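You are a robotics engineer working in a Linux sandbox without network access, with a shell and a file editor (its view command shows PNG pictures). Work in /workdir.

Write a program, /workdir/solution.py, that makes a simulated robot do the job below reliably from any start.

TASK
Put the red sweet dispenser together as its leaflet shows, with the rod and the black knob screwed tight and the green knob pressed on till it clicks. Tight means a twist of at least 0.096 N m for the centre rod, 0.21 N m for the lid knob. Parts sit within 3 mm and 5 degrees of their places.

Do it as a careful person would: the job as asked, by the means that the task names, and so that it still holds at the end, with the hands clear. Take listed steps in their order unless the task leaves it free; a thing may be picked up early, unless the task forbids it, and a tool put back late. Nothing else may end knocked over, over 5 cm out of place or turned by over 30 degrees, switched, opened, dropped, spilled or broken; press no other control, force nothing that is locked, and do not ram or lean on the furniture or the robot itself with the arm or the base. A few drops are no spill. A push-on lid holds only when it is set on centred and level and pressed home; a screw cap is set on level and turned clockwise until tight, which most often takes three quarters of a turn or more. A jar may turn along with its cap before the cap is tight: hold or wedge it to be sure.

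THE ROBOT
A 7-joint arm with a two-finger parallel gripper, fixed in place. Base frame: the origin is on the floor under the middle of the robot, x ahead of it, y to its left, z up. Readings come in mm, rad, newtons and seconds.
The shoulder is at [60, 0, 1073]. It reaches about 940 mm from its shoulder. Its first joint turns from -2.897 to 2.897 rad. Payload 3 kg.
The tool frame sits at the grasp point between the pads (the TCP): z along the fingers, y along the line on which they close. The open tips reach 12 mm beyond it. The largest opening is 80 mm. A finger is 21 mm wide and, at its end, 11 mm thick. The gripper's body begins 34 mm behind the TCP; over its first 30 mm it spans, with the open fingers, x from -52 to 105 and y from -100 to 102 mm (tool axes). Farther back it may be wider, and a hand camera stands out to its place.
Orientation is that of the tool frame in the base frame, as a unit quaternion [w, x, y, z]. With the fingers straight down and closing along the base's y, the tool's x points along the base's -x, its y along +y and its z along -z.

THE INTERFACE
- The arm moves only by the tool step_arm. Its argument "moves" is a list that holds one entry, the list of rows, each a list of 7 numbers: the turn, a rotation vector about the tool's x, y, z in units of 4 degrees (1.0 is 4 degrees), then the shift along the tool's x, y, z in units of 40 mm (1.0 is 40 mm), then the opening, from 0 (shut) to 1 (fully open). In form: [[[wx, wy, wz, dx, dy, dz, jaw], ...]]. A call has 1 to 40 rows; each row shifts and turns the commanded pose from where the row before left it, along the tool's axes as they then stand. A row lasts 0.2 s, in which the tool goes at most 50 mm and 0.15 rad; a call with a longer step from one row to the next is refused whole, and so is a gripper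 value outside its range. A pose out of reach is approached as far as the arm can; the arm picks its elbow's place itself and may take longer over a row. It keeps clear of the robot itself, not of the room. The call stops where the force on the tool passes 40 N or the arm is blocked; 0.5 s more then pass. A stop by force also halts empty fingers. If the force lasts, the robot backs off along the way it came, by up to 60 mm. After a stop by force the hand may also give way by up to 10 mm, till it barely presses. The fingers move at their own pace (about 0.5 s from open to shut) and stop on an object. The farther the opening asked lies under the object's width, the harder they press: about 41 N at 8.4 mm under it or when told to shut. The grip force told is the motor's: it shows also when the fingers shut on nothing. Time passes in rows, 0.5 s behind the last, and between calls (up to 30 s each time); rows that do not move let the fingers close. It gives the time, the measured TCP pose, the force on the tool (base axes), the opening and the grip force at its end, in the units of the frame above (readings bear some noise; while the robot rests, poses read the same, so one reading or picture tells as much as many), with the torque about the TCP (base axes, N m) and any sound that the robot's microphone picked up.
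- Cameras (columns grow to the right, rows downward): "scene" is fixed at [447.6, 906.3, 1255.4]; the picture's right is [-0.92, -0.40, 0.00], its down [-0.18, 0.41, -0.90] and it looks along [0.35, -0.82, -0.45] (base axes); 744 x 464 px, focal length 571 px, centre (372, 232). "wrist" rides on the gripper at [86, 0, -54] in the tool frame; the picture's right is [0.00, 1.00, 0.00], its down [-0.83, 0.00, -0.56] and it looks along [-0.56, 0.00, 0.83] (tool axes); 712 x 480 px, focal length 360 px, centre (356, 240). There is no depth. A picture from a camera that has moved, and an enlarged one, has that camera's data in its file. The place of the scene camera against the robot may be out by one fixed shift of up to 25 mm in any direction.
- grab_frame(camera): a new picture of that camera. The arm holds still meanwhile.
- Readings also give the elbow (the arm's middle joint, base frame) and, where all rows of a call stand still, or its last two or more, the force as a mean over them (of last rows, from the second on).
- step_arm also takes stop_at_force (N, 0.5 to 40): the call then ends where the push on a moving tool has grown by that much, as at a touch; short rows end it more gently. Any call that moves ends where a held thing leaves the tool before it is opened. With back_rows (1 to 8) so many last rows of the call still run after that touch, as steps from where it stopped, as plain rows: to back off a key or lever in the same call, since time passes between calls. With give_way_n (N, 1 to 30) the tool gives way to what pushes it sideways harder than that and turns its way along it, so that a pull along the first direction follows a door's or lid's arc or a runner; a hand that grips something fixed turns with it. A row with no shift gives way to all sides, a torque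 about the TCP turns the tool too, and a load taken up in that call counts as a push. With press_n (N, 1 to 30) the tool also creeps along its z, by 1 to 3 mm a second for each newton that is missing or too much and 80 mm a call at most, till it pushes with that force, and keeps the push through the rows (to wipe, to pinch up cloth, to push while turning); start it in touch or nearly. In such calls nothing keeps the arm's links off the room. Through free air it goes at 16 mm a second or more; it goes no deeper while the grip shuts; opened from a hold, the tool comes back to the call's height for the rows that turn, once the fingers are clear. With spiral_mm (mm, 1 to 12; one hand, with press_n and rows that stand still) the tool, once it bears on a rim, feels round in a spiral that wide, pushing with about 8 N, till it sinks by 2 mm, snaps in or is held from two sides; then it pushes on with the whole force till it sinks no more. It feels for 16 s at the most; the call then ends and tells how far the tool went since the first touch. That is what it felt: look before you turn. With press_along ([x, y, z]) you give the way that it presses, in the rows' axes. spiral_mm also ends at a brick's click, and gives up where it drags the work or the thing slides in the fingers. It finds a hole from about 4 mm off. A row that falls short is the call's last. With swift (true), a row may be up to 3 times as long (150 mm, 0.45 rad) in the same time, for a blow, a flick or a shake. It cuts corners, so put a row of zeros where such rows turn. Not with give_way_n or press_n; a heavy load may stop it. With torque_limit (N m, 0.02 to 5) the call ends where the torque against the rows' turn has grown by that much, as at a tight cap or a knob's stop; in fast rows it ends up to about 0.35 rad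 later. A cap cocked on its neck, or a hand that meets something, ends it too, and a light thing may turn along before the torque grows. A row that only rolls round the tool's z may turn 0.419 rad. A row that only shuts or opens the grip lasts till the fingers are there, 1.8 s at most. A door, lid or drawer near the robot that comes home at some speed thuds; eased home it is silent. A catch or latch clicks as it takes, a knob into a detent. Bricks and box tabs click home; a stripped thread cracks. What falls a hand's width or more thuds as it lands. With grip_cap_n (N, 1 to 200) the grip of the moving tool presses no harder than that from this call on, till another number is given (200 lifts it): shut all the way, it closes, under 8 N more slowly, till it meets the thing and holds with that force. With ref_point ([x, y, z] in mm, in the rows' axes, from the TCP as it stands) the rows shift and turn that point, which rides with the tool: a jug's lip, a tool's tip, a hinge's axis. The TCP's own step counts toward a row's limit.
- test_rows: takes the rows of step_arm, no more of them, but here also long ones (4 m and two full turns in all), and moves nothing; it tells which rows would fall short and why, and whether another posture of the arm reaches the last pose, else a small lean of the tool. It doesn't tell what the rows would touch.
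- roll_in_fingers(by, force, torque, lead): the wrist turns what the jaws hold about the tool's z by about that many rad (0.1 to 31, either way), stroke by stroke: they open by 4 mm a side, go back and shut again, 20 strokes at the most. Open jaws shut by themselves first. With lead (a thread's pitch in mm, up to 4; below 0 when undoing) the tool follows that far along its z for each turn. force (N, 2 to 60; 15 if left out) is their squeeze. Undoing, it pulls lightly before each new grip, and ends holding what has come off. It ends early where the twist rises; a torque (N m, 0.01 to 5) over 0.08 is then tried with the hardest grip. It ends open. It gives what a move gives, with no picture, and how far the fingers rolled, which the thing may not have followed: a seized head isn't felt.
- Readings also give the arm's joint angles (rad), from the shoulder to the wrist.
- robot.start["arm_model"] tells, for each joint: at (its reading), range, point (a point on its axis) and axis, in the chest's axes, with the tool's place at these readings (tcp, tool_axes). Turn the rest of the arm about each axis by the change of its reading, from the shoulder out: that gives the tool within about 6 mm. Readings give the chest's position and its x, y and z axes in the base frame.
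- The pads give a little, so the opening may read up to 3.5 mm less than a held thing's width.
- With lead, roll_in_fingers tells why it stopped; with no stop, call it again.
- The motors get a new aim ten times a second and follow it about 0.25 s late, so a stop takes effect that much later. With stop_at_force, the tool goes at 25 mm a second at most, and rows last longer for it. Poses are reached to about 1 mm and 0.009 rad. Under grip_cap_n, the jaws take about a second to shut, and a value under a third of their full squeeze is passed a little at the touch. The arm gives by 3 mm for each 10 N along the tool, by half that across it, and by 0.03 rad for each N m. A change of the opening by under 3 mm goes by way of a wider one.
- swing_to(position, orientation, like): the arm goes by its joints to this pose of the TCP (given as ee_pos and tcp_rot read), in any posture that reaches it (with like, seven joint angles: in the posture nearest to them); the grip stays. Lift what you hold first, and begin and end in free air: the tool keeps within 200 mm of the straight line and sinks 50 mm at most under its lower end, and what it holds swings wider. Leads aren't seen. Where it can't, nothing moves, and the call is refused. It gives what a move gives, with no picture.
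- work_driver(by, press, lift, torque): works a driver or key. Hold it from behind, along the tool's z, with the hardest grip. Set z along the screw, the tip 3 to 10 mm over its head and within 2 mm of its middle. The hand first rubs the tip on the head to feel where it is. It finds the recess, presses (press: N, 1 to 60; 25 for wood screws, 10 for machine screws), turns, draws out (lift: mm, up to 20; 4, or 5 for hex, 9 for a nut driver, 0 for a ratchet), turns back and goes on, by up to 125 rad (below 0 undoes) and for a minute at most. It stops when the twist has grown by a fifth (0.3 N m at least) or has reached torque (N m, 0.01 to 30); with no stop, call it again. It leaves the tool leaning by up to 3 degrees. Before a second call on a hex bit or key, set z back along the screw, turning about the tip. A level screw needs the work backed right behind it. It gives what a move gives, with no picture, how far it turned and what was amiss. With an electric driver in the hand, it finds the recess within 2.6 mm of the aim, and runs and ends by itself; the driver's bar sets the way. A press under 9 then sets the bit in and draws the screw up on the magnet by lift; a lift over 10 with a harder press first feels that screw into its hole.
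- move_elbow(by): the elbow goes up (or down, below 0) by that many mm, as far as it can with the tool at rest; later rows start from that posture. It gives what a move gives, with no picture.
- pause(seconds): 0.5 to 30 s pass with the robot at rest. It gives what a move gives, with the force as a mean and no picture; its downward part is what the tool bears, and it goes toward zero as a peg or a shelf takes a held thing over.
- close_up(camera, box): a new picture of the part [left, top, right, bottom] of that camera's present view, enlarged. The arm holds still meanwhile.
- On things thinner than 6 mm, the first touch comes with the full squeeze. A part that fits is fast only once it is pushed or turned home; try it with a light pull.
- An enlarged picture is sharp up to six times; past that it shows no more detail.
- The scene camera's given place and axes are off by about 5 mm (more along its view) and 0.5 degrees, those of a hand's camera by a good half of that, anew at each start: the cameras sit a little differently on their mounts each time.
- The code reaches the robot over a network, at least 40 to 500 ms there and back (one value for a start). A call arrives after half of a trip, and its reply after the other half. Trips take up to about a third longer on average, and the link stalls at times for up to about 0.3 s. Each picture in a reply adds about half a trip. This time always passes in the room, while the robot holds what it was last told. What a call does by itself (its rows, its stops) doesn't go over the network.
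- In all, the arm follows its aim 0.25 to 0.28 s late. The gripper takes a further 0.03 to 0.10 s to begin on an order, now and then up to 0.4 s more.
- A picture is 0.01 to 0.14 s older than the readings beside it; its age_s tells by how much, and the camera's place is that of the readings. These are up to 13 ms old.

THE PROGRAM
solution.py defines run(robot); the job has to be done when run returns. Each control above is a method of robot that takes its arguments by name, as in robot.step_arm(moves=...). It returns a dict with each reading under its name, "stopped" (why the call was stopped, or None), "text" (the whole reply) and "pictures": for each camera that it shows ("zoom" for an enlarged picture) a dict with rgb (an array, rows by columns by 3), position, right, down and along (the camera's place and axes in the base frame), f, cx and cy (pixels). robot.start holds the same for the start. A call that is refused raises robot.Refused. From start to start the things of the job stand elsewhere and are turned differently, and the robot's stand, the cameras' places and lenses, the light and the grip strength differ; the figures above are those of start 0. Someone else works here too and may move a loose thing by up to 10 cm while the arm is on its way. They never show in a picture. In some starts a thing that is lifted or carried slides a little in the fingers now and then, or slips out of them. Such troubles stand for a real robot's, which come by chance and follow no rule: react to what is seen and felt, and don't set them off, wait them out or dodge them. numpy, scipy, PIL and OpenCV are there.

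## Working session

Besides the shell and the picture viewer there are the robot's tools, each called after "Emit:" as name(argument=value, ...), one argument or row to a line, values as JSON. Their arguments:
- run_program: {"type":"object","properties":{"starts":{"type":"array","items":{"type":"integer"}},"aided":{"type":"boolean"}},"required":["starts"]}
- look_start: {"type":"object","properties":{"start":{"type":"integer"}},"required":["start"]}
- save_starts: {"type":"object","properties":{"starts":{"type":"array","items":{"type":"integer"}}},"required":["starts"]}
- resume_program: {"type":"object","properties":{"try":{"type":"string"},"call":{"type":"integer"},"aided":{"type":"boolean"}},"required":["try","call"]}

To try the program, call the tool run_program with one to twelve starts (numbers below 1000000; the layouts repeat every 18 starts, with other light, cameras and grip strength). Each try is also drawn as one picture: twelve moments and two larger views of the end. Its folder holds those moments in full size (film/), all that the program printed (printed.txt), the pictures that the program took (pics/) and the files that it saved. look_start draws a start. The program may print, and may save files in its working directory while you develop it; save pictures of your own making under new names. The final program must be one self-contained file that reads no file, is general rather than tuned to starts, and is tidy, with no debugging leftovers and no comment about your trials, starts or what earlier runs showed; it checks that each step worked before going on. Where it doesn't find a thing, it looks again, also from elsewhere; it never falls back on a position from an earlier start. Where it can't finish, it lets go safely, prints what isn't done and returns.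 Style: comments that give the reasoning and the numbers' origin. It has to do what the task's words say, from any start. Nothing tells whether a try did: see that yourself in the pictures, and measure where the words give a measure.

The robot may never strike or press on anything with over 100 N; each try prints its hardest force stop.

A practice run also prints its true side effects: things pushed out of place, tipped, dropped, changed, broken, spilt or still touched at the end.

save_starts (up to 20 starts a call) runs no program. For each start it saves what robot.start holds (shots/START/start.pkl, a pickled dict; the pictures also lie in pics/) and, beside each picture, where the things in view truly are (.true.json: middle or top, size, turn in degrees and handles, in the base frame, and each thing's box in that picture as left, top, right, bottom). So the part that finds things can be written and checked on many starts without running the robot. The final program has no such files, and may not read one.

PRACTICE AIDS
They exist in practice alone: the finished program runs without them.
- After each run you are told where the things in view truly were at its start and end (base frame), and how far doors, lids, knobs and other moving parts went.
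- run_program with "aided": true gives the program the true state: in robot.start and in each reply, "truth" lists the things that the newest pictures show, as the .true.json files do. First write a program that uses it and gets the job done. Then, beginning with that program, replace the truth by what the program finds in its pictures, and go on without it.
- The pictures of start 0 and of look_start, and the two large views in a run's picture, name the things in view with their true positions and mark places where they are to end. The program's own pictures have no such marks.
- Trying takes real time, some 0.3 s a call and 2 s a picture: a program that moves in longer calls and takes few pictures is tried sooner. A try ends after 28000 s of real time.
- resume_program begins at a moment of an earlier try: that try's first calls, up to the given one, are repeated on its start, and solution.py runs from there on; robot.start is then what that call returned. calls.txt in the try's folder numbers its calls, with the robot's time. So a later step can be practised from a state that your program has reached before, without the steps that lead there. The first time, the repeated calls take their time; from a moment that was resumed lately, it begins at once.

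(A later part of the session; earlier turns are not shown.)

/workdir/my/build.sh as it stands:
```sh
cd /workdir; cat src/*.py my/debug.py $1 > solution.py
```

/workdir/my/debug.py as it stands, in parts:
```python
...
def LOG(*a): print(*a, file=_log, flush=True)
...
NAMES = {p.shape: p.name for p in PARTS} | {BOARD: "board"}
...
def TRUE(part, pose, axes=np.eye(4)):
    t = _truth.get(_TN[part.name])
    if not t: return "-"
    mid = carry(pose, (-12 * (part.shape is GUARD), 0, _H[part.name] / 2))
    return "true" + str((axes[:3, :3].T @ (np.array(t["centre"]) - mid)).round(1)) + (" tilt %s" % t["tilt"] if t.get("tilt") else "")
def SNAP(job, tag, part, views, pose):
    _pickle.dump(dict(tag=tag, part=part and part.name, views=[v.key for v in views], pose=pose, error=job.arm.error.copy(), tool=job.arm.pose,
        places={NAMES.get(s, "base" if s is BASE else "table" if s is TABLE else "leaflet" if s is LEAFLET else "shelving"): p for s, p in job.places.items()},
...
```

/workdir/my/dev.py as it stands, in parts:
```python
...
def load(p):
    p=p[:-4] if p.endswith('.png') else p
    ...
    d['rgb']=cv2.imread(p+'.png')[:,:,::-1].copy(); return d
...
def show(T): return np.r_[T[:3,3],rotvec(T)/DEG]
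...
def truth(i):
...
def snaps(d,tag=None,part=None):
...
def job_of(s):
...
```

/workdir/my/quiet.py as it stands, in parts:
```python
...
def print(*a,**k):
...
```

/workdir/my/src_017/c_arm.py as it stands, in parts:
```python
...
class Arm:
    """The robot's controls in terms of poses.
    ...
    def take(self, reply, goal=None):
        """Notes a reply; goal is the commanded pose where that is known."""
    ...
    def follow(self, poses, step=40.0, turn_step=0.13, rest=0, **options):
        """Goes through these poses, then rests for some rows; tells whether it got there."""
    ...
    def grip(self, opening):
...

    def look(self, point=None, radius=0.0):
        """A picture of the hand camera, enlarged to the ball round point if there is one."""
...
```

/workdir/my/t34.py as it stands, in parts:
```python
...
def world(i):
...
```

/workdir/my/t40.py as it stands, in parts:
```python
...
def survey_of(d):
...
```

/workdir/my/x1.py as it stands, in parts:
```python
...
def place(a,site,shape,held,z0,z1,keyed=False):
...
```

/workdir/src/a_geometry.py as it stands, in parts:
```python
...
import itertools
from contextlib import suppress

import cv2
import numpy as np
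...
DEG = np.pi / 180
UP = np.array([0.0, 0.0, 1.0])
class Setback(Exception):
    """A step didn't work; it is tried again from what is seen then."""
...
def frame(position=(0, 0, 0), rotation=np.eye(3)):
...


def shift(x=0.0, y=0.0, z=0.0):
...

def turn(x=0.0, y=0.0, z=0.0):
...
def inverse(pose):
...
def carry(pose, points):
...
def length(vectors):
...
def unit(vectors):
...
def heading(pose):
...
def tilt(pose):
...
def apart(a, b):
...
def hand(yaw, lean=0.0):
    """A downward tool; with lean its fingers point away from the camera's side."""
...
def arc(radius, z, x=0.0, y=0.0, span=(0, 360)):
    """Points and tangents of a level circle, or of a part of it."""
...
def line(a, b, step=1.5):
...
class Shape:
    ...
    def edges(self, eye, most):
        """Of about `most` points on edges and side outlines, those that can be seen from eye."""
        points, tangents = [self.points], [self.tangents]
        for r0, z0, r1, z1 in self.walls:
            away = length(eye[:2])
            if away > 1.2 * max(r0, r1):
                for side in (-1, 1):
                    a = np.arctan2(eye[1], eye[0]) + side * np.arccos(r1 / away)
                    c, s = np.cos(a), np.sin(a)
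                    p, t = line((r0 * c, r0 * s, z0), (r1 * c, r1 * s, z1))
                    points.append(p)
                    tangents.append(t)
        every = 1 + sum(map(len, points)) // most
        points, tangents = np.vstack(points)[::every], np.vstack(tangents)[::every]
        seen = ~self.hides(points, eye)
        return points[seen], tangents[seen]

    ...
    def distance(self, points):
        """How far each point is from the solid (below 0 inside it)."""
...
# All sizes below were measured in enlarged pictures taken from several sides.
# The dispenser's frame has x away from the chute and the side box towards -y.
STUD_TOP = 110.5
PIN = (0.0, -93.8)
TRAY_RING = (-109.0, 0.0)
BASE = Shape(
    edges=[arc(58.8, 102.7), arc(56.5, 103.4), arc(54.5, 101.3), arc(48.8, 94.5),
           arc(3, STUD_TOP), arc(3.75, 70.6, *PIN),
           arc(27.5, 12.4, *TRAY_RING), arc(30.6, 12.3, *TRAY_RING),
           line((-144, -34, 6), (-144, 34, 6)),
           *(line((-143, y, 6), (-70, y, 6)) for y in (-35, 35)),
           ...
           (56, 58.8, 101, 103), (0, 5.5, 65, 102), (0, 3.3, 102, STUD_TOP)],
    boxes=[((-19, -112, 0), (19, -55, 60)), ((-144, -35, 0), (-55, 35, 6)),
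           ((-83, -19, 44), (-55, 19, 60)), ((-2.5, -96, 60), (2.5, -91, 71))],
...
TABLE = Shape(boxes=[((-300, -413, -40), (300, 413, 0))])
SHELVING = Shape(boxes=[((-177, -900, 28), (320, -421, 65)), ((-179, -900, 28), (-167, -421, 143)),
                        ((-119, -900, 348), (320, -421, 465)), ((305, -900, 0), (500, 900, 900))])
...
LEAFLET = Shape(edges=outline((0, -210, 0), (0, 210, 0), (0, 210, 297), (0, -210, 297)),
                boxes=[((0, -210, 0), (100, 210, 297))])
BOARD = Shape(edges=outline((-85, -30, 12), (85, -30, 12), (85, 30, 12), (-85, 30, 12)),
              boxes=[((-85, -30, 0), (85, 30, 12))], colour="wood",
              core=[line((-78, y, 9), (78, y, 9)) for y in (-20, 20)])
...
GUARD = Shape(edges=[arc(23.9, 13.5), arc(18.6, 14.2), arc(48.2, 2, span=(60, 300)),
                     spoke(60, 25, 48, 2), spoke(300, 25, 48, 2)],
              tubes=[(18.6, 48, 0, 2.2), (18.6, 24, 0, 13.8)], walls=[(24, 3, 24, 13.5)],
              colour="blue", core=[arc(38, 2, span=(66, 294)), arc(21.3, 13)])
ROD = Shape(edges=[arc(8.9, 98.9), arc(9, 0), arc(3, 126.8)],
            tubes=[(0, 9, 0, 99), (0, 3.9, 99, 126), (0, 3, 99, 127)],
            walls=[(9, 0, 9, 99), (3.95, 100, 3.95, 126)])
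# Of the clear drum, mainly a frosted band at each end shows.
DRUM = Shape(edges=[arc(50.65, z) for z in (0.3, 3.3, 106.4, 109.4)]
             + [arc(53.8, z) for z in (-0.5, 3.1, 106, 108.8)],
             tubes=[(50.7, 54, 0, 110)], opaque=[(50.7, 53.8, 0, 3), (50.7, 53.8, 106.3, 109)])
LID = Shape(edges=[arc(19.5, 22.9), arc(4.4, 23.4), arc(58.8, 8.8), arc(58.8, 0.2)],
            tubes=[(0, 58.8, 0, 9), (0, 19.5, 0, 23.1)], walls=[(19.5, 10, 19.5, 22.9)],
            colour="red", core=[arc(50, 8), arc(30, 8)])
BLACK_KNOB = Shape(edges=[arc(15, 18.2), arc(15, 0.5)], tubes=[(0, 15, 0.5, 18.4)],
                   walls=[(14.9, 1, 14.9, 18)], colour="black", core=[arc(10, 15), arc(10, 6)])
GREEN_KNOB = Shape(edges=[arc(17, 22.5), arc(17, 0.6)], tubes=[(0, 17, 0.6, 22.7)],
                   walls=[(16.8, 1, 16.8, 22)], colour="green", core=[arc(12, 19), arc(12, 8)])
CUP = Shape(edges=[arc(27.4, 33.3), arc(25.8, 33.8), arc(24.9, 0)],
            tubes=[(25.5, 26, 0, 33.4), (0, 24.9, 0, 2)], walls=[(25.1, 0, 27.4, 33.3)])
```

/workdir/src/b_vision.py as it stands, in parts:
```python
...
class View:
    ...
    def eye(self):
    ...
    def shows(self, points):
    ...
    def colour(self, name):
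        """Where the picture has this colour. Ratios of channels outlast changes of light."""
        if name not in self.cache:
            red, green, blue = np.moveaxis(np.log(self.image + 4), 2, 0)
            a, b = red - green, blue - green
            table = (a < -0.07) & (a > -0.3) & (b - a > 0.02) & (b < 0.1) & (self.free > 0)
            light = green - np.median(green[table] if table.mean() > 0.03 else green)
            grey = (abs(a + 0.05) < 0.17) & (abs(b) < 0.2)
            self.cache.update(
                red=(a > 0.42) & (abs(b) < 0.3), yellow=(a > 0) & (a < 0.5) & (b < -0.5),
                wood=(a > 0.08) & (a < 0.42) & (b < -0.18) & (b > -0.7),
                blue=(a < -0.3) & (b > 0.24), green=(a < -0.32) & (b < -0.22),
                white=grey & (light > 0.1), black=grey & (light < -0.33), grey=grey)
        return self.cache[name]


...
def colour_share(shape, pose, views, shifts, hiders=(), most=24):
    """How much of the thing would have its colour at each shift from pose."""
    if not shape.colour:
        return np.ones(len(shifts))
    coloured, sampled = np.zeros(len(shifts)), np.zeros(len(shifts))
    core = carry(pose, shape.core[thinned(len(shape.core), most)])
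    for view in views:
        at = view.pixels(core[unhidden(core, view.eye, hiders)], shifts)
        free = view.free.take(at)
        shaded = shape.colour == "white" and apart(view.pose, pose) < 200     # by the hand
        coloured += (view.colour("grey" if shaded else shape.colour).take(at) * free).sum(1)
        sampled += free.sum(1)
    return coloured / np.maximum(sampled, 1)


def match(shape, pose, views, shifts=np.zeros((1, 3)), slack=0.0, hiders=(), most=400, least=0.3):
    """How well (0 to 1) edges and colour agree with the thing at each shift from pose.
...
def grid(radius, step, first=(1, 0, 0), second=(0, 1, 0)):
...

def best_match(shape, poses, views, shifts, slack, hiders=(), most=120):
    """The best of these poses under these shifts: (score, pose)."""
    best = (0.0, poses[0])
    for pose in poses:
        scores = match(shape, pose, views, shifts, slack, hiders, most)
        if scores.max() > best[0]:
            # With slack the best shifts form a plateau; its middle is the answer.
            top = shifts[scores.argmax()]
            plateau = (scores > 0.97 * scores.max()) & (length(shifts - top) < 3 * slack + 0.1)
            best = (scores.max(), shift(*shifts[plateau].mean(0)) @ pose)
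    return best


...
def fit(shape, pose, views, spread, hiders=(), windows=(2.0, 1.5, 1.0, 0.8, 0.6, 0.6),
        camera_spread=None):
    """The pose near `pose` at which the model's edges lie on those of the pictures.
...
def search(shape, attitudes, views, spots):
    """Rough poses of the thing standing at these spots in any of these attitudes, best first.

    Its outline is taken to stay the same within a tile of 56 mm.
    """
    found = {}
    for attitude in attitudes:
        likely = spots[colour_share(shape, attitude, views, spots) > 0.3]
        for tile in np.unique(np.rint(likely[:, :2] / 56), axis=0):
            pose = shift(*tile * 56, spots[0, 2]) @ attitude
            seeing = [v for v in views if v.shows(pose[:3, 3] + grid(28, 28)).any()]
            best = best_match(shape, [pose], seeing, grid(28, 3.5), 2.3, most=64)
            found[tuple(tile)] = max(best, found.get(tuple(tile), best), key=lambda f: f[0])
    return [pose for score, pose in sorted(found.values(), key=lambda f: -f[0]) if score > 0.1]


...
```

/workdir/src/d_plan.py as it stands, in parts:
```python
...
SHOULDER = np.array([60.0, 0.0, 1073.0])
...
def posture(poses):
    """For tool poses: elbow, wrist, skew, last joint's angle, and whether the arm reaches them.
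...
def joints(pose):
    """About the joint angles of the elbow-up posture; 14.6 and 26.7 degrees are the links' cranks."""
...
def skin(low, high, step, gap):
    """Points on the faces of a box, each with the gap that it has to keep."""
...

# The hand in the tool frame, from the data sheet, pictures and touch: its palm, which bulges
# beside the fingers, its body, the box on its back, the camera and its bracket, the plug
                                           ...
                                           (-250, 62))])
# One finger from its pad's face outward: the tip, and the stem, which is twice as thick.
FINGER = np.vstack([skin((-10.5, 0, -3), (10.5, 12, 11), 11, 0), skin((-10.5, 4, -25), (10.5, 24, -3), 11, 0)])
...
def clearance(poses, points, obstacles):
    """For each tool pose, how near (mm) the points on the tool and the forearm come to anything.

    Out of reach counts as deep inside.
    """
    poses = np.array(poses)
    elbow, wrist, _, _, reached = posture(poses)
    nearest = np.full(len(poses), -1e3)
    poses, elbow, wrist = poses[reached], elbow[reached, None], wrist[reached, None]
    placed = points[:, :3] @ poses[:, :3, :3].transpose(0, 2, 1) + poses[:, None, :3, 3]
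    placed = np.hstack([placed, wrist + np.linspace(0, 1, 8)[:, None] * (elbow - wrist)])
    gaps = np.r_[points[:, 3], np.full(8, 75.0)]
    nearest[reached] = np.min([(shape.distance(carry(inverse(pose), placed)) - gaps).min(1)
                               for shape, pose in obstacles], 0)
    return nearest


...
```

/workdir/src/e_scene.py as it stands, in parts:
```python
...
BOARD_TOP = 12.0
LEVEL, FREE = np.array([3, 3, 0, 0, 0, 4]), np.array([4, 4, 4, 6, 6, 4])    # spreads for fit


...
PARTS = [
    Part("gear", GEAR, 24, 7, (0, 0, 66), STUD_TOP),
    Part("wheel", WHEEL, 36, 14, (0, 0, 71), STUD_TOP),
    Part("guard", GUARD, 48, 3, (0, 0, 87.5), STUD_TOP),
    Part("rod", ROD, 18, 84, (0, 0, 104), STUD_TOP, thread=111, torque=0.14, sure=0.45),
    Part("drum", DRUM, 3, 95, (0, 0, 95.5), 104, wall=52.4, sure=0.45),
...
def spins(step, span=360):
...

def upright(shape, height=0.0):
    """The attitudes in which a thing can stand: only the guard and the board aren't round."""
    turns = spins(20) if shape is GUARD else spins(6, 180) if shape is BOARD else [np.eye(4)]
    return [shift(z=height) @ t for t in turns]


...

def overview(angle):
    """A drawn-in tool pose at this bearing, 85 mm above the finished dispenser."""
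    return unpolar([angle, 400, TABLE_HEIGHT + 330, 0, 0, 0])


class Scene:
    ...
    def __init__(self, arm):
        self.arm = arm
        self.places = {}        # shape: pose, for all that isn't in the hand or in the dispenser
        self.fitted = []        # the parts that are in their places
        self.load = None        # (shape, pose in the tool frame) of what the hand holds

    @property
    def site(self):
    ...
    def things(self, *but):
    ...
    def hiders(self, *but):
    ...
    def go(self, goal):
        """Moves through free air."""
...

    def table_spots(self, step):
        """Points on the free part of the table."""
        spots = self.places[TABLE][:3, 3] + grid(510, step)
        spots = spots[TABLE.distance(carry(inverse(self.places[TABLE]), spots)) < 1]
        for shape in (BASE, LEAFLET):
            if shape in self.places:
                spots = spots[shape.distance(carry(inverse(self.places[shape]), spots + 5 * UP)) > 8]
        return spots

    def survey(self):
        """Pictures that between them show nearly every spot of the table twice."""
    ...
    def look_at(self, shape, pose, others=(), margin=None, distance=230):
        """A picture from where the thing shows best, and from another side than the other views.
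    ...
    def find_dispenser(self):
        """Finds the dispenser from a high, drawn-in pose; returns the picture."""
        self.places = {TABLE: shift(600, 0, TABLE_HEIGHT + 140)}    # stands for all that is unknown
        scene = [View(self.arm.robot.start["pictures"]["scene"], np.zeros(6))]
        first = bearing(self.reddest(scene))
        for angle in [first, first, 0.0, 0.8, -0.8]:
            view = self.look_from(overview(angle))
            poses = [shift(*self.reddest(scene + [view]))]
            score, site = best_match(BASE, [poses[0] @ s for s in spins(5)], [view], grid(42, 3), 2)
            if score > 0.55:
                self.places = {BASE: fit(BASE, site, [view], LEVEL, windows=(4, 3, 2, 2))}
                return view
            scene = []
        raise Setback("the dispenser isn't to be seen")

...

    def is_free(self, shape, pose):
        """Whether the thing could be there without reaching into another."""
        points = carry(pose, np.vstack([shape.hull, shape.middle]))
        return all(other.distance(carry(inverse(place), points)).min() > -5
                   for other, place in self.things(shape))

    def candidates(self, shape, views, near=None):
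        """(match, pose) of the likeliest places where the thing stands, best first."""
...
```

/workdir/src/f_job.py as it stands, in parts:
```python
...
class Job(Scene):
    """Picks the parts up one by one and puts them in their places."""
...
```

```bash
cd /workdir && tail -2 runs/019_start9/calls.txt; python3 - <<'EOF'
exec(open('my/dev.py').read())
s=snaps('runs/019_start9')[-1]; print(show(s['places']['base']))
EOF
cat > my/x_look.py <<'EOF'
def run(robot):
    arm=Arm(robot); J=Job(arm); site=SITE
    J.places={BASE:site,TABLE:site@shift(86,-20),SHELVING:site@shift(86,-20)}; J.fitted=list(PARTS)
    arm.look(); arm.grip(0)
    for yaw,ys in ((0,(-85,-50,0,50,85)),(180,(-82,82))):
        for y in ys:
            out=[]
            J.go(site@shift(-59-85,y,209-32)@hand(yaw*DEG))
            for h in (32,42,52,62,75,90,105):
                p=site@shift(-59-(62 if y==0 else 54),y,209-h)@hand(yaw*DEG)
                arm.follow([p],5,rest=1)
                ok=arm.follow([shift(45,0,0)@p],0.9,stop_at_force=2)
                q=inverse(site)@arm.pose
                out.append(round(-q[0,3]-58.8,1))
                arm.follow([p],5)
            print("yaw",yaw,"tool y",-y if yaw==0 else y,out)
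            arm.follow([site@shift(-59-85,y,209-32)@hand(yaw*DEG)],20)
EOF
```

```text
311 884.7 s step_arm
312 889.4 s swing_to
[583.24 104.28 739.58   0.     0.     0.03]
```

```bash
cd /workdir && sed -i 's/site=SITE/site=shift(583.3,104.3,740)/' my/x_look.py && sh my/build.sh my/x_look.py
```

```text
(no output)
```

Emit:
resume_program(
  try="runs/019_start9",
  call=312,
  aided=true,
)

```text
start 9: the program ran to its end; ended at 1732 s after 218 calls; force stops 0; side effects: none; picture: runs/022_start9/film.png
truly, at the start (base frame, mm): drive gear middle [535.0, -133.0, 750.0], turned 11.0 degrees; portion wheel middle [463.0, 399.0, 753.0], turned -38.0 degrees; guard plate middle [452.0, 246.0, 747.0], turned -82.0 degrees; dispenser drum middle [762.0, 428.0, 795.0], turned 81.0 degrees; dispenser lid middle [656.0, 283.0, 752.0], turned -93.0 degrees; catch cup middle [433.0, -96.0, 757.0], turned -123.0 degrees; centre rod middle [633.0, -213.0, 816.0], turned -90.0 degrees; lid knob middle [552.0, -231.0, 750.0], turned 24.0 degrees; turning knob middle [706.0, -166.0, 752.0], turned 64.0 degrees; peg board middle [633.0, -155.0, 754.0], turned -90.0 degrees
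truly, at the end (base frame, mm): portion wheel middle [583.0, 105.0, 824.0], turned -65.0 degrees; guard plate middle [572.0, 105.0, 835.0], turned -90.0 degrees; dispenser drum middle [720.0, 369.0, 794.0], turned 62.0 degrees; dispenser lid middle [656.0, 283.0, 752.0], turned -93.0 degrees; catch cup middle [473.0, 105.0, 765.0], turned 166.0 degrees; centre rod middle [583.0, 105.0, 908.0], turned 34.0 degrees; lid knob middle [583.0, 105.0, 974.0], turned -84.0 degrees; turning knob middle [583.0, 11.0, 812.0], turned 101.0 degrees; dispenser base middle [544.0, 81.0, 795.0], turned -90.0 degrees; dispenser leaflet middle [851.0, 94.0, 873.0], turned -89.0 degrees; peg board middle [633.0, -155.0, 754.0], turned -90.0 degrees
yaw 0 tool y 85 [9.0, 9.3, 9.0, 8.2, 8.6, 8.7, 8.9]
yaw 0 tool y 50 [10.1, 12.4, 12.3, 12.3, 11.2, 8.8, 9.7]
yaw 0 tool y 0 [17.1, 16.7, 16.4, 16.6, 17.1, 17.2, 16.3]
yaw 0 tool y -50 [8.6, 9.1, 9.4, 9.9, 9.2, 9.0, 8.8]
yaw 0 tool y -85 [8.8, 8.9, 9.6, 8.8, 8.6, 8.8, 8.8]
yaw 180 tool y -82 [8.1, 9.2, 7.8, 9.3, 8.8, 8.8, 9.4]
yaw 180 tool y 82 [8.9, 9.1, 9.6, 9.6, 9.5, 7.9, 7.7]
```

```bash
cd /workdir && cat > my/x_look.py <<'EOF'
def run(robot):
    arm=Arm(robot); J=Job(arm); site=shift(583.3,104.8,740)
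    J.places={BASE:site,TABLE:site@shift(86,-20),SHELVING:site@shift(86,-20)}; J.fitted=[p for p in PARTS if p.shape not in (DRUM,LID)]
    arm.look(); arm.grip(0)
    for yaw,ys in ((0,(-85,-50,50,85)),(180,(-85,-50,50,85))):
        for y in ys:
            out=[]
            J.go(site@shift(-15-75,y,243-32)@hand(yaw*DEG))
            for h in (32,42,52,62,75,90,105):
                p=site@shift(-15-54,y,243-h)@hand(yaw*DEG)
                arm.follow([p],5,rest=1)
                ok=arm.follow([shift(40,0,0)@p],1.0,stop_at_force=2)
                q=inverse(site)@arm.pose
                out.append(round(-q[0,3]-15,1))
                arm.follow([p],5)
            print("yaw",yaw,"tool y",y if yaw else -y,out)
            arm.follow([site@shift(-15-75,y,243-32)@hand(yaw*DEG)],20)
EOF
sh my/build.sh my/x_look.py
```

```text
(no output)
```

Emit:
resume_program(
  try="runs/019_start9",
  call=312,
  aided=false,
)

```text
start 9: the program ran to its end; ended at 1322 s after 193 calls; force stops 0; side effects: none; picture: runs/023_start9/film.png
truly, at the start (base frame, mm): drive gear middle [535.0, -133.0, 750.0], turned 11.0 degrees; portion wheel middle [463.0, 399.0, 753.0], turned -38.0 degrees; guard plate middle [452.0, 246.0, 747.0], turned -82.0 degrees; dispenser drum middle [762.0, 428.0, 795.0], turned 81.0 degrees; dispenser lid middle [656.0, 283.0, 752.0], turned -93.0 degrees; catch cup middle [433.0, -96.0, 757.0], turned -123.0 degrees; centre rod middle [633.0, -213.0, 816.0], turned -90.0 degrees; lid knob middle [552.0, -231.0, 750.0], turned 24.0 degrees; turning knob middle [706.0, -166.0, 752.0], turned 64.0 degrees; peg board middle [633.0, -155.0, 754.0], turned -90.0 degrees
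truly, at the end (base frame, mm): drive gear middle [584.0, 105.0, 816.0], turned 42.0 degrees; portion wheel middle [584.0, 105.0, 824.0], turned -65.0 degrees; guard plate middle [573.0, 105.0, 835.0], turned -90.0 degrees; dispenser drum middle [720.0, 369.0, 794.0], turned 62.0 degrees; dispenser lid middle [656.0, 283.0, 752.0], turned -93.0 degrees; catch cup middle [474.0, 105.0, 765.0], turned 166.0 degrees; centre rod middle [583.0, 105.0, 908.0], turned 34.0 degrees; turning knob middle [583.0, 11.0, 812.0], turned 101.0 degrees; dispenser base middle [544.0, 81.0, 795.0], turned -90.0 degrees; dispenser leaflet middle [851.0, 94.0, 873.0], turned -89.0 degrees; peg board middle [633.0, -155.0, 754.0], turned -90.0 degrees
yaw 0 tool y 85 [22.9, 37.4, 43.8, 47.5, 51.3, 50.6, 48.8]
yaw 0 tool y 50 [31.4, 43.2, 49.8, 54.0, 35.7, 37.0, 37.1]
yaw 0 tool y -50 [15.5, 35.2, 42.6, 49.2, 52.0, 53.8, 53.8]
yaw 0 tool y -85 [13.3, 31.7, 34.4, 40.7, 45.2, 45.5, 44.7]
yaw 180 tool y -85 [13.1, 31.5, 36.9, 42.5, 46.2, 46.4, 45.7]
yaw 180 tool y -50 [15.3, 35.3, 43.8, 48.8, 52.5, 54.1, 53.9]
yaw 180 tool y 50 [30.2, 41.2, 48.6, 51.8, 54.3, 54.2, 54.4]
yaw 180 tool y 85 [19.1, 33.4, 40.5, 44.5, 47.0, 46.9, 46.1]
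```

```bash
cd /workdir && export OMP_NUM_THREADS=1; cp -r src my/src_019; cat > my/t44.py <<'EOF'
exec(open('my/dev.py').read())
s=snaps('runs/019_start2','last look','green knob')[1]; J=job_of(s)
tool=J.site@shift(113.5,-155.8,69)@shift(*-s['tool'][:3,3]*0)
tool=frame(tool[:3,3],s['tool'][:3,:3])
e,w,*_=posture(tool[None]); e,w=e[0],w[0]
a=unit(e-w); side=unit(np.cross(UP,(w-SHOULDER)*(1,1,0))); up=np.cross(side,a)*1
print('wrist',carry(inverse(J.site),w),'elbow',carry(inverse(J.site),e),joints(tool))
for name,pts in (('knob',arc(15,243)[0]),('lid',arc(58.8,209)[0])):
    P=carry(J.site,pts)-w; L=np.c_[P@a,P@side,P@up]; k=np.argmin(np.hypot(L[:,1],L[:,2])); print(name,L[k],np.hypot(*L[k,1:]))
lf=J.places[LEAFLET]; print('leaflet',LEAFLET.distance(carry(inverse(lf),np.array([w,carry(tool,(0,0,-207)),carry(tool,(0,0,-260))]))))
EOF
python3 my/t44.py; python3 - <<'EOF'
import pickle
s=pickle.load(open('/workdir/shots/0/start.pkl','rb')); print(s['arm_model'])
EOF
```

```text
wrist [ -28.99 -151.63  243.  ] elbow [-316.64 -150.62  510.59] [ 0.78  0.74  0.    1.79  0.    0.29 -0.83]
knob [-20.32 136.8   18.73] 138.07259351526284
lid [-45.79  93.04  -3.95] 93.1206284050363
leaflet [293.69 236.71 275.89]
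{'at': [0.8224, -0.01588, 0.0082, 2.25758, 0.00035, 0.89989, 0.83025], 'range': [[-2.86234, 2.86234], [-1.72788, 1.72788], [-2.86234, 2.86234], [0.10472, 3.03687], [-2.86234, 2.86234], [-0.57596, 3.12414], [-3.64774, 2.07694]], 'point': [[60.0, 0.0, 0.0], [60.0, 0.0, 0.0], [56.6, -3.7, 316.0], [112.2, 57.2, 317.3], [349.7, 317.1, 143.2], [349.7, 317.1, 143.2], [409.1, 382.1, 36.2]], 'axis': [[0.0, 0.0, 1.0], [-0.7328, 0.6805, 0.0], [-0.0108, -0.0117, 0.9999], [-0.7383, 0.6745, -0.0001], [0.5284, 0.5783, -0.6216], [-0.7382, 0.6746, 0.0001], [0.0, 0.0002, -1.0]], 'slides': [False, False, False, False, False, False, False], 'tcp': [409.1, 382.1, -63.8], 'tool_axes': [[-1.0, -0.0002, 0.0], [-0.0002, 1.0, 0.0002], [0.0, 0.0002, -1.0]]}
```

```bash
cd /workdir && export OMP_NUM_THREADS=1 OPENBLAS_NUM_THREADS=1; python3 - <<'EOF'
import re
p='src/d_plan.py'; s=open(p).read()
a=s.index("# The hand in the tool frame"); b=s.index("# One finger from")
s=s[:a]+'''# The hand in the tool frame, from the data sheet, pictures and touch: its body, the camera and the
# plug on its side as boxes; then as balls the body's round bulge, the camera's bracket and the last links.
HAND = np.vstack(
    [skin((-32, -102, -97), (32, 102, -37), 17, 3), skin((79, -14, -82), (109, 14, -49), 16, 3),
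     skin((-32, -104, -150), (32, 104, -100), 35, 8),
     [(0, -53, -84, 55), (0, -27, -84, 54), (0, 0, -86, 54), (0, 27, -81, 54), (0, 53, -76, 55)],
     [(x, 0, -100 + 0.4 * (x - 30), 22) for x in (45, 60, 75)],
     [(42, -42, -125, 42), (0, 0, -125, 55), (0, 0, -150, 60), (0, 0, -180, 65), (0, 0, -215, 68),
      (0, 0, -250, 68)]])
# The forearm as balls: share of the way from wrist to elbow, offset to the left, radius.
# Near the wrist it runs as a plate on the left side.
FOREARM_BALLS = np.array([(t, 0, 75) for t in np.linspace(0, 1, 8)] + [(t, 80, 55) for t in (0, 0.12, 0.24, 0.36)])
'''+s[b:]
s=s.replace('''    placed = np.hstack([placed, wrist + np.linspace(0, 1, 8)[:, None] * (elbow - wrist)])
    gaps = np.r_[points[:, 3], np.full(8, 75.0)]
''','''    left = unit(np.cross(poses[:, None, :3, 3] - wrist, poses[:, None, :3, 2]))
    placed = np.hstack([placed, wrist + FOREARM_BALLS[:, :1] * (elbow - wrist) + FOREARM_BALLS[:, 1:2] * left])
    gaps = np.r_[points[:, 3], FOREARM_BALLS[:, 2]]
''')
open(p,'w').write(s)
EOF
(timeout 560 python3 -u my/t34.py 0,1,2,3,4,5,6,7,8 > my/o1.txt 2>&1 &  timeout 560 python3 -u my/t34.py 9,10,11,12,13,14,15,16,17 > my/o2.txt 2>&1; wait); cat my/o1.txt my/o2.txt | cut -c1-260
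```

```text
0 gea 1.0/-10; whe 0.2/0; gua 0.3/0; shut:['black knob']; rod 0.9/-5; dru 1.3/-30; lid 0.7/20; bla PARK inf; gre 1.5/-25 y89 r22; cup 0.6/-15 y0 r18 47
1 gea 0.4/0; whe 0.2/0; gua 0.5/0; shut:[]; rod 0.4/0; dru 0.8/-10; lid 0.1/0; bla PARK 1.8; gre 1.4/-25 y93 r22; cup 0.6/-15 y3 r18 35
2 gea 0.4/0; whe 0.2/0; gua 0.4/0; shut:[]; rod 0.9/5; dru 0.8/-10; lid 0.3/10; bla 0.6/0; gre 5.3/45 y-45 r1; cup 0.9/-15 y-7 r18 45
3 gea 0.5/0; whe 0.2/0; gua 0.4/0; shut:[]; rod 0.4/0; dru 0.5/0; lid 0.0/0; bla 0.6/0; gre 1.6/-25 y93 r22; cup 0.7/-15 y2 r18 33
4 gea 0.6/0; whe 0.2/0; gua 0.8/0; shut:[]; rod 0.4/0; dru 0.5/0; lid 0.2/5; bla 0.7/0; gre 1.8/-25 y116 r22; cup 0.9/-15 y12 r17 36
5 gea 0.4/0; whe 0.2/0; gua 0.3/0; shut:[]; rod 0.4/0; dru 0.5/0; lid 0.4/15; bla 0.7/0; gre 1.9/-25 y80 r22; cup 1.0/-15 y-12 r18 13
6 gea 0.4/0; whe 0.2/0; gua 0.3/0; shut:['green knob']; rod 0.8/5; dru 0.5/0; lid 0.5/15; bla PARK 4.6; gre PARK inf; cup 0.9/-20 y-2 r20 26
7 gea 0.4/0; whe 0.2/0; gua 0.3/0; shut:[]; rod 0.4/0; dru 1.0/-20; lid 0.4/10; bla 0.6/0; gre 1.4/-25 y85 r22; cup 0.7/-15 y-5 r18 38
8 gea 0.4/0; whe 0.2/0; gua 0.5/0; shut:[]; rod 0.4/0; dru 0.5/0; lid 0.3/10; bla 0.6/0; gre 1.7/-20 y89 r15; cup 0.7/-15 y-2 r18 33
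9 gea 0.4/0; whe 0.2/0; gua 0.3/0; shut:[]; rod 0.4/0; dru 0.6/0; lid 0.1/5; bla 0.8/0; gre 1.6/-25 y88 r22; cup 0.7/-15 y-4 r18 31
10 gea 0.5/0; whe 0.2/0; gua 0.3/0; shut:[]; rod 0.4/0; dru 1.1/-25; lid 0.4/10; bla 1.6/-5; gre 1.6/-20 y89 r15; cup 0.6/-15 y-1 r18 31
11 gea 0.5/0; whe 0.2/0; gua 0.2/0; shut:['black knob']; rod 0.5/0; dru 0.5/0; lid 0.4/15; bla PARK inf; gre 1.8/-25 y84 r22; cup 0.8/-20 y0 r20 27
12 gea 0.5/0; whe 0.2/0; gua 0.4/0; shut:[]; rod 0.4/0; dru 0.6/0; lid 0.5/15; bla 0.6/0; gre 1.5/-25 y80 r22; cup 1.0/-15 y-12 r18 35
13 gea 0.4/0; whe 0.2/0; gua 0.2/0; shut:[]; rod 0.4/0; dru 0.9/-20; lid 0.0/0; bla 1.0/0; gre 1.5/-20 y85 r15; cup 0.7/-15 y-5 r18 27
14 gea 0.5/0; whe 0.2/0; gua 0.4/0; shut:['black knob']; rod 0.5/0; dru 0.6/0; lid 0.4/10; bla PARK inf; gre 1.6/-25 y93 r22; cup 0.6/-15 y-6 r20 33
15 gea 0.4/0; whe 0.2/0; gua 0.5/0; shut:[]; rod 0.4/0; dru 0.5/0; lid 0.7/20; bla 1.4/0; gre 1.6/-25 y74 r22; cup 1.1/-15 y-20 r18 28
16 gea 0.5/0; whe 0.2/0; gua 0.4/0; shut:[]; rod 0.4/0; dru 0.6/0; lid 0.8/20; bla 0.6/0; gre 1.5/-25 y75 r22; cup 1.0/-15 y-17 r18 29
17 gea 0.4/0; whe 0.2/0; gua 0.3/0; shut:[]; rod 1.0/-5; dru 0.5/0; lid 0.5/15; bla 0.6/0; gre 2.7/-15 y82 r8; cup 0.8/-20 y0 r20 27
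```

```bash
cd /workdir && export OMP_NUM_THREADS=1 OPENBLAS_NUM_THREADS=1; python3 - <<'EOF'
p='src/a_geometry.py'; s=open(p).read()
s=s.replace('''                    p, t = line((r0 * c, r0 * s, z0), (r1 * c, r1 * s, z1))
''','''                    # Long straight lines are common in a room, so they get no more say than a rim.
                    p, t = line((r0 * c, r0 * s, z0), (r1 * c, r1 * s, z1), max(1.5, (z1 - z0) / 24))
''')
open(p,'w').write(s)
EOF
cat > my/t45.py <<'EOF'
exec(open('my/t40.py').read().split("if __name__=='__main__':\n  ims")[0])
for d in sys.argv[1:]:
    i=int(d.split('start')[1]); t=truth(i)
    try: J,V=survey_of(d)
    except Exception as e: print(d,e); continue
    W=world(i); J.places={k:v for k,v in W.places.items() if k not in (ROD,DRUM,CUP)}; J.places[BASE]=snaps(d,'calibrated')[0]['places']['base']
    t0=time.time(); F=J.candidates(ROD,V); T=t['centre rod']; H=J.hiders(ROD)
    def desc(s,p): return '%.2f/%.2f/%.2f'%(s,match(ROD,p,V,slack=1.2,hiders=H,least=1)[0],match(ROD,p,V,slack=1.2,hiders=H,least=1.6)[0])
    tr=[(s,p) for s,p in F if apart(p,T)<8]; fa=[(s,p) for s,p in F if apart(p,T)>=8]
    print(d[5:],len(V),'true',desc(*tr[0]) if tr else None,'false',[(desc(s,p),show(inverse(J.site)@p)[:2].round().tolist(),int(length(p[:3,3]-SHOULDER))) for s,p in fa[:2]],round(time.time()-t0))
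EOF
(timeout 560 python3 -u my/t45.py runs/019_* > my/o1.txt 2>&1 &  timeout 560 python3 -u my/t45.py runs/017_* > my/o2.txt 2>&1; wait); cat my/o1.txt my/o2.txt | cut -c1-200
```

```text
019_start0 7 true 0.72/0.72/0.72 false [('0.45/0.22/0.14', [-241.0, 335.0], 700), ('0.39/0.39/0.39', [115.0, -313.0], 879)] 9
019_start1 7 true 0.71/0.71/0.71 false [('0.59/0.59/0.59', [79.0, -296.0], 771), ('0.51/0.51/0.51', [79.0, -298.0], 772)] 10
019_start11 7 true 0.77/0.77/0.77 false [('0.50/0.50/0.50', [141.0, -323.0], 779), ('0.48/0.27/0.17', [-103.0, -441.0], 624)] 9
019_start12 7 true 0.71/0.71/0.71 false [('0.67/0.33/0.20', [-123.0, -464.0], 633), ('0.51/0.51/0.51', [314.0, -440.0], 994)] 8
019_start14 7 true 0.71/0.71/0.71 false [('0.55/0.55/0.55', [60.0, -344.0], 812), ('0.45/0.45/0.45', [-250.0, 115.0], 527)] 9
019_start15 7 true 0.77/0.77/0.77 false [('0.62/0.62/0.62', [56.0, -322.0], 686), ('0.62/0.62/0.62', [56.0, -322.0], 686)] 9
019_start16 7 true 0.75/0.75/0.75 false [('0.67/0.31/0.19', [-148.0, -482.0], 601), ('0.59/0.59/0.59', [100.0, -290.0], 767)] 8
019_start2 7 true 0.74/0.74/0.74 false [('0.56/0.56/0.56', [45.0, -364.0], 749), ('0.49/0.33/0.21', [-263.0, -176.0], 467)] 9
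019_start4 7 true 0.70/0.70/0.70 false [('0.46/0.46/0.46', [100.0, -281.0], 805), ('0.41/0.41/0.41', [172.0, -55.0], 770)] 7
019_start6 7 true 0.69/0.69/0.69 false [('0.45/0.45/0.45', [79.0, -364.0], 767), ('0.43/0.43/0.43', [-107.0, -456.0], 642)] 8
019_start8 7 true 0.72/0.72/0.72 false [('0.47/0.47/0.47', [15.0, -296.0], 678), ('0.47/0.47/0.47', [15.0, -296.0], 678)] 8
019_start9 7 true 0.72/0.72/0.72 false [('0.50/0.50/0.34', [-102.0, -474.0], 652), ('0.50/0.50/0.50', [48.0, -320.0], 695)] 8
017_start0 7 true 0.72/0.72/0.72 false [('0.60/0.26/0.16', [-256.0, -379.0], 599), ('0.49/0.49/0.44', [-121.0, -475.0], 742)] 10
017_start1 7 true 0.73/0.73/0.73 false [('0.71/0.71/0.71', [78.0, -295.0], 770), ('0.39/0.39/0.39', [174.0, -172.0], 826)] 8
017_start14 7 true 0.69/0.69/0.69 false [('0.45/0.45/0.45', [59.0, -345.0], 812), ('0.39/0.39/0.39', [-259.0, -207.0], 515)] 8
017_start15 7 true 0.72/0.72/0.72 false [('0.55/0.55/0.55', [-148.0, -437.0], 558), ('0.55/0.55/0.55', [-148.0, -437.0], 558)] 9
017_start16 7 true 0.74/0.74/0.74 false [('0.56/0.56/0.56', [101.0, -291.0], 768), ('0.56/0.56/0.56', [102.0, -291.0], 769)] 8
017_start17 7 true 0.77/0.77/0.77 false [('0.52/0.52/0.52', [-19.0, -368.0], 651), ('0.42/0.25/0.16', [-260.0, -170.0], 435)] 9
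017_start2 7 true 0.71/0.71/0.71 false [('0.50/0.50/0.50', [44.0, -365.0], 748), ('0.45/0.45/0.45', [44.0, -360.0], 747)] 10
017_start3 7 true 0.76/0.76/0.76 false [('0.59/0.59/0.59', [102.0, -281.0], 798), ('0.59/0.59/0.59', [102.0, -281.0], 799)] 8
017_start4 7 true 0.70/0.70/0.70 false [('0.49/0.49/0.49', [101.0, -281.0], 805), ('0.36/0.36/0.36', [-53.0, 37.0], 562)] 8
017_start5 7 true 0.70/0.70/0.70 false [('0.56/0.56/0.49', [-106.0, -445.0], 637), ('0.53/0.53/0.53', [70.0, -281.0], 744)] 8
017_start8 7 true 0.71/0.71/0.71 false [('0.55/0.55/0.55', [19.0, -300.0], 683), ('0.54/0.54/0.54', [19.0, -301.0], 683)] 8
017_start9 7 true 0.73/0.73/0.73 false [('0.51/0.51/0.51', [48.0, -321.0], 696), ('0.47/0.47/0.47', [177.0, 198.0], 831)] 8
```

```bash
cd /workdir && grep -a -h "^seated drum" runs/019_*/log.txt runs/017_*/log.txt | sed 's/  */ /g' | cut -c1-110; python3 - <<'EOF'
def sub(s,a,b,n=1):
    assert s.count(a)>=1,a
    return s.replace(a,b) if n==0 else s.replace(a,b,n)
p='src/a_geometry.py'; s=open(p).read()
s=sub(s,"from contextlib import suppress\n","from contextlib import suppress\nfrom functools import cache\n")
s=sub(s,"boxes=[((-19, -112, 0), (19, -55, 60)), ((-144, -35, 0), (-55, 35, 6)),","boxes=[((-19, -112, -20), (19, -55, 60)), ((-144, -35, -20), (-55, 35, 6)),")
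s=sub(s,"boxes=[((-85, -30, 0), (85, 30, 12))]","boxes=[((-85, -30, -20), (85, 30, 12))]")
s=sub(s,"# The dispenser's frame has x away from the chute and the side box towards -y.\n","# The dispenser's frame has x away from the chute and the side box towards -y.\n# Boxes reach down into the table, so that nothing can seem to fit under them.\n")
s=sub(s,"            walls=[(9, 0, 9, 99), (3.95, 100, 3.95, 126)])","            walls=[(9, 0, 9, 99), (3.95, 100, 3.95, 126)], core=[line((0, 0, 8), (0, 0, 92))])")
open(p,'w').write(s)

p='src/b_vision.py'; s=open(p).read()
s=sub(s,'''            grey = (abs(a + 0.05) < 0.17) & (abs(b) < 0.2)
''','''            tinge = np.median(a[table]) if table.mean() > 0.03 else -0.17
            grey = (abs(a + 0.05) < 0.17) & (abs(b) < 0.2)
''')
s=sub(s,"black=grey & (light < -0.33), grey=grey)","black=grey & (light < -0.33), grey=grey,\n                steel=grey & (a > tinge + 0.05))")
s=sub(s,'''    if not shape.colour:
        return np.ones(len(shifts))
''','''    # Standing, the rod mirrors the table; lying, it mirrors the ceiling.
    colour = "steel" if shape is ROD and abs(pose[2, 2]) < 0.3 else shape.colour
    if not colour:
        return np.ones(len(shifts))
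''')
s=sub(s,'''        shaded = shape.colour == "white" and apart(view.pose, pose) < 200     # by the hand
        coloured += (view.colour("grey" if shaded else shape.colour).take(at) * free).sum(1)''','''        shaded = colour in ("white", "steel") and apart(view.pose, pose) < 200     # by the hand
        coloured += (view.colour("grey" if shaded else colour).take(at) * free).sum(1)''')
s=sub(s,'''    """Rough poses of the thing standing at these spots in any of these attitudes, best first.
''','''    """Rough poses of the thing resting at these spots in any of these attitudes, best first.
''')
s=sub(s,"v.shows(pose[:3, 3] + grid(28, 28)).any()]","v.shows(carry(pose, shape.middle) + grid(28, 28)).any()]")
s=sub(s,"best = best_match(shape, [pose], seeing, grid(28, 3.5), 2.3, most=64)","best = best_match(shape, [pose], seeing, grid(28, 3.5), 2.3, most=64, least=len(views) / 4)")
s=sub(s,"def best_match(shape, poses, views, shifts, slack, hiders=(), most=120):","def best_match(shape, poses, views, shifts, slack, hiders=(), most=120, least=0.3):")
s=sub(s,"scores = match(shape, pose, views, shifts, slack, hiders, most)","scores = match(shape, pose, views, shifts, slack, hiders, most, least)")
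open(p,'w').write(s)

p='src/e_scene.py'; s=open(p).read()
s=sub(s,'''LEVEL, FREE = np.array([3, 3, 0, 0, 0, 4]), np.array([4, 4, 4, 6, 6, 4])    # spreads for fit
''','''FREE = np.array([4, 4, 4, 6, 6, 4])     # spreads for fit
''')
a=s.index("def upright(shape"); b=s.index("def overview(")
s=s[:a]+'''def settled(shape, attitude):
    """The thing, turned like this, on a level surface with its middle above the origin."""
    low = carry(attitude, shape.hull - shape.middle)[:, 2].min()
    return shift(z=-low) @ attitude @ shift(*-shape.middle)


def flipped(shape, pose):
    """The pose with the thing's ends swapped."""
    return pose @ shift(*2 * shape.middle) @ turn(y=np.pi)


@cache
def rests(shape):
    """How a thing can rest: upright, on its side unless it is flat, and on its head."""
    side = min((settled(shape, turn(y=a * DEG)) for a in range(80, 101)),
               key=lambda pose: carry(pose, shape.middle)[2])
    tall = 2 * shape.middle[2] > shape.hull[:, 0].max()
    return [np.eye(4)] + [side] * bool(tall) + [flipped(shape, np.eye(4))] * (shape not in (ROD, DRUM))


def nearest_rest(shape, pose, surface):
    """The pose into which the thing would settle on a surface at this height."""
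    rest = min(rests(shape), key=lambda r: abs(tilt(r) - tilt(pose)))
    spin = np.arctan2(pose[1, 2], pose[0, 2]) if tilt(rest) else heading(pose)
    return shift(*carry(pose, shape.middle)[:2], surface) @ turn(z=spin) @ rest


def turns_of(shape, rest):
    """The turns about the vertical that look different: 3 mm at the thing's ends apart, or 20 degrees."""
    if shape is GUARD:
        return spins(20)
    if shape is BOARD:
        return spins(6, 180)
    return spins(min(6 / shape.middle[2] / DEG, 20)) if abs(rest[2, 2]) < 0.3 else [np.eye(4)]


def spread(shape, sizes):
    """Only the guard and the board show how they are turned about their axis."""
    return sizes * np.r_[np.ones(5), shape in (GUARD, BOARD)]


def sliding(pose):
    """Spreads for fit that let a thing at this pose only slide and spin on a level surface."""
    plumb = np.arange(3) == abs(pose[2, :3]).argmax()
    return np.r_[3 * ~plumb, 4 * plumb]


'''+s[b:]
s=sub(s,"fit(BASE, site, [view], LEVEL, windows","fit(BASE, site, [view], sliding(site), windows")
s=sub(s,'''        self.load = None        # (shape, pose in the tool frame) of what the hand holds
''','''        self.load = None        # (shape, pose in the tool frame) of what the hand holds
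        self.mirages = []       # (shape, pose) where a close look showed nothing
''')
s=sub(s,'''        """Points on the free part of the table."""
        spots = self.places[TABLE][:3, 3] + grid(510, step)
        spots = spots[TABLE.distance(carry(inverse(self.places[TABLE]), spots)) < 1]
''','''        """Points on the free part of the table, as far as the arm reaches."""
        spots = self.places[TABLE][:3, 3] + grid(510, step)
        spots = spots[self.over_table(spots) & (length(spots - SHOULDER) < 980)]
''')
s=sub(s,'''    def table_spots(self, step):''','''    def over_table(self, points, margin=0.0):
        return (abs(carry(inverse(self.places[TABLE]), points)[..., :2]) < TABLE.boxes[0, 1, :2] - margin).all(-1)

    def table_spots(self, step):''')
a=s.index("    def is_free(self")
s=s[:a]+'''    def is_possible(self, shape, pose):
        """Whether the thing would rest on the table or on something there, and not inside it."""
        hull = carry(pose, shape.hull)
        gap = min(other.distance(carry(inverse(place), hull)).min() for other, place in self.things(shape))
        return -5 < gap < BOARD_TOP + 3 and self.over_table(carry(pose, shape.middle))

    def candidates(self, shape, views, ways, near=None):
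        """(match, pose) of the likeliest places where the thing rests in one of these ways, best first."""
        spots = self.table_spots(8)
        if near is not None:
            spots = spots[length((spots - carry(near, shape.middle))[:, :2]) < 125]
        rough = []
        for rest in ways:
            attitudes = [t @ rest for t in turns_of(shape, rest)]
            found = search(shape, attitudes, views, spots)
            if shape not in (BOARD, DRUM) and BOARD in self.places:
                on_board = spots[BOARD.distance(carry(inverse(self.places[BOARD]), spots)) < 1]
                found = search(shape, attitudes, views, on_board + BOARD_TOP * UP)[:3] + found
            rough += [(pose, len(attitudes)) for pose in found if self.is_possible(shape, pose)][:7]
        found, hiders = [], self.hiders(shape)
        for pose, count in rough:
            middle = shift(*carry(pose, shape.middle))
            turns = spins(90 / count, 360 / count) if count > 1 else [np.eye(4)]
            pose = best_match(shape, [middle @ t @ inverse(middle) @ pose for t in turns], views,
                              grid(7.5, 1.5), 1.2, hiders)[1]
            pose = fit(shape, pose, views, spread(shape, sliding(pose)), hiders, (2.5, 2, 1.5))
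            # What shows in only one of many pictures is doubtful, and so is what has misled before.
            score = match(shape, pose, views, slack=1.2, hiders=hiders, least=len(views) / 4)[0]
            score -= 0.15 * sum(other is shape and apart(place, pose) < 25 for other, place in self.mirages)
            if self.is_possible(shape, pose):
                found.append((score, pose))
        return sorted(found, key=lambda f: -f[0])

    def likeliest(self, shape, views, near=None, toppled=False):
        """(match, pose) of the best candidate. Where it may have toppled, that has to fit better than standing."""
        found = self.candidates(shape, views, rests(shape)[:1], near)
        if toppled and not (found and found[0][0] > 0.85):
            found += [(score - 0.04, pose) for score, pose in self.candidates(shape, views, rests(shape)[1:], near)]
        LOG("  likeliest", NAMES[shape], [(round(s, 2), show(inverse(self.site) @ p)[:3].round().tolist(), round(tilt(p) / DEG)) for s, p in sorted(found, key=lambda f: -f[0])[:3]])
        return max(found, key=lambda f: f[0], default=(0.0, None))

    def note_all(self, views, lost=None):
        """Notes every loose thing anew. Those with a colour come first: they can't be mistaken."""
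        loose = [BOARD] + [p.shape for p in PARTS if p not in self.fitted]
        self.places = {shape: pose for shape, pose in self.places.items() if shape not in loose}
        for shape in sorted(loose, key=lambda s: (s is lost, s.colour is None, s is BLACK_KNOB)):
            score, pose = self.likeliest(shape, views, toppled=shape is lost)
            if score > 0.35:
                self.places[shape] = pose

    def rest_pose(self, shape, pose, views):
        """The match and pose of a free fit; a thing that rests level on something is held to that."""
        hiders = self.hiders(shape)
        pose = fit(shape, pose, views, spread(shape, FREE), hiders, (3, 2, 1.5, 1, 0.8, 0.6))
        LOG("  free", show(inverse(self.site) @ pose))
        for surface in self.site[2, 3] + np.array([0, BOARD_TOP]):
            rest = nearest_rest(shape, pose, surface)
            if (abs(tilt(rest) - tilt(pose)) < 6 * DEG
                    and length(carry(rest, shape.middle) - carry(pose, shape.middle)) < 3):
                pose = fit(shape, rest, views, spread(shape, sliding(rest)), hiders)
        return match(shape, pose, views, slack=0.7, hiders=hiders)[0] * self.is_possible(shape, pose), pose

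    def any_attitude(self, shape, pose, views):
        """The best match near pose with the thing's axis pointing any way."""
        middle = carry(pose, shape.middle)
        axes = [turn(z=a) @ turn(y=slant) for slant in np.arange(0, 181, 15) * DEG
                for a in np.linspace(0, 2 * np.pi, max(1, int(24 * np.sin(slant))), endpoint=False)]
        shifts = np.vstack([grid(12, 3) + z * UP for z in range(-6, 16, 3)])
        poses = [shift(*middle) @ axis @ shift(*-shape.middle) for axis in axes]
        return self.rest_pose(shape, best_match(shape, poses, views, shifts, 2, self.hiders(shape), 60)[1], views)

    def right_way_round(self, shape, pose, views):
        """The drum's two ends are alike."""
        if shape in (DRUM, BLACK_KNOB, GREEN_KNOB) and pose[2, 2] < 0:
            return flipped(shape, pose)
        return pose

    def inspect(self, part):
        """Measures the part from two sides; tells whether it was found near its last place."""
        shape, pose = part.shape, self.places[part.shape]
        views = [self.look_at(shape, pose)]
        stayed = match(shape, pose, views, grid(4, 1), 1.2, self.hiders(shape)).max()
        score, elsewhere = self.likeliest(shape, views, pose, toppled=stayed < part.sure + 0.15)
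        if score > stayed + 0.1:
            pose = self.places[shape] = elsewhere
        views.append(self.look_at(shape, pose, views, margin=25))
        pose = best_match(shape, [pose], views, grid(8, 1), 1.0, self.hiders(shape))[1]
        score, pose = self.rest_pose(shape, pose, views)
        if score < part.sure + 0.2 or tilt(pose) > 0:
            other = self.any_attitude(shape, pose, views)
            score, pose = other if other[0] > score + 0.03 else (score, pose)
        pose = self.right_way_round(shape, pose, views)
        SNAP(self, "inspect", part, views, pose)
        LOG("inspect", part.name, round(stayed, 2), round(score, 2), show(inverse(self.site) @ pose)[:3], round(tilt(pose) / DEG), TRUE(part, pose))
        if score > part.sure:
            self.places[shape] = pose
        else:
            self.mirages.append((shape, self.places[shape]))
        return score > part.sure

    def locate(self, part):
        """The part's pose, from close by; where it isn't found there, the whole table is searched."""
        for attempt in range(4):
            if attempt:
                self.note_all(self.survey(), lost=part.shape)
            for _ in range(2):
                with suppress(Setback):     # the place may be one that the camera can't get at
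                    if part.shape in self.places and self.inspect(part):
                        return self.places[part.shape]
        raise Setback("it isn't to be seen")
'''
open(p,'w').write(s)
EOF
```

```text
seated drum 0.86 [ 0.43 0.7 0.67 -0.08 -0.05 0. ] true[ 0.4 -1.2 -0.3] 868.2
seated drum 0.89 [-0.14 0.75 0.79 -0.02 -0.01 -0. ] true[-0.3 0.7 -1. ] 478.9
seated drum 0.88 [-0.13 -0.12 0.25 0.02 0.05 0. ] true[ 1.2 -1.2 0.6] 743.5
seated drum 0.91 [ 0.58 -0.44 0.23 -0.03 -0.04 -0. ] true[-0.7 0.3 0.1] 592.0
seated drum 0.91 [-0.33 0.87 0.55 0.02 -0.08 -0. ] true[0.9 0.1 0.1] 586.3
seated drum 0.9 [-0.67 0.61 0.55 -0.04 0.07 -0. ] true[ 1. -0.4 -0.4] 773.1
seated drum 0.9 [-0.36 0.51 0.68 0.02 -0.07 -0. ] true[ 0.2 -0.9 -0.1] 454.8
seated drum 0.9 [-0.54 0.77 0.5 0.01 -0.08 -0. ] true[-0.6 1. 0.4] 512.2
seated drum 0.85 [ 0.22 -0.11 0.48 -0. -0. -0. ] true[-0.6 0.2 0.1] 446.1
seated drum 0.88 [-0.76 -0.52 0.24 -0.09 0.01 -0. ] true[ 0.6 -0.4 0.3] 485.1
seated drum 0.59 [-0.06 0.02 0.14 -0.02 0.08 0. ] true[5.8 6. 0.2] 573.3
seated drum 0.58 [-0.43 0.35 0.3 0.08 0.29 -0. ] true[7.1 7.6 0.4] 463.3
seated drum 0.87 [ 0.34 0.84 0.46 -0.02 -0. -0. ] true[ 0.2 -0.8 0.4] 520.0
seated drum 0.89 [-0.21 0.58 0.68 -0. -0.12 -0. ] true[-0.8 -0.3 -0.1] 451.3
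seated drum 0.56 [-0.12 -0.1 0.31 0.07 0.18 0. ] true[2. 5.4 0.4] 430.0
seated drum 0.58 [ 0.06 0.01 -0.21 -0.01 -0.07 -0. ] true[4.8 4.3 0.5] 499.4
seated drum 0.91 [-0.2 -0.3 0.57 -0.01 0.02 -0. ] true[-0. 0.9 0.5] 537.3
```

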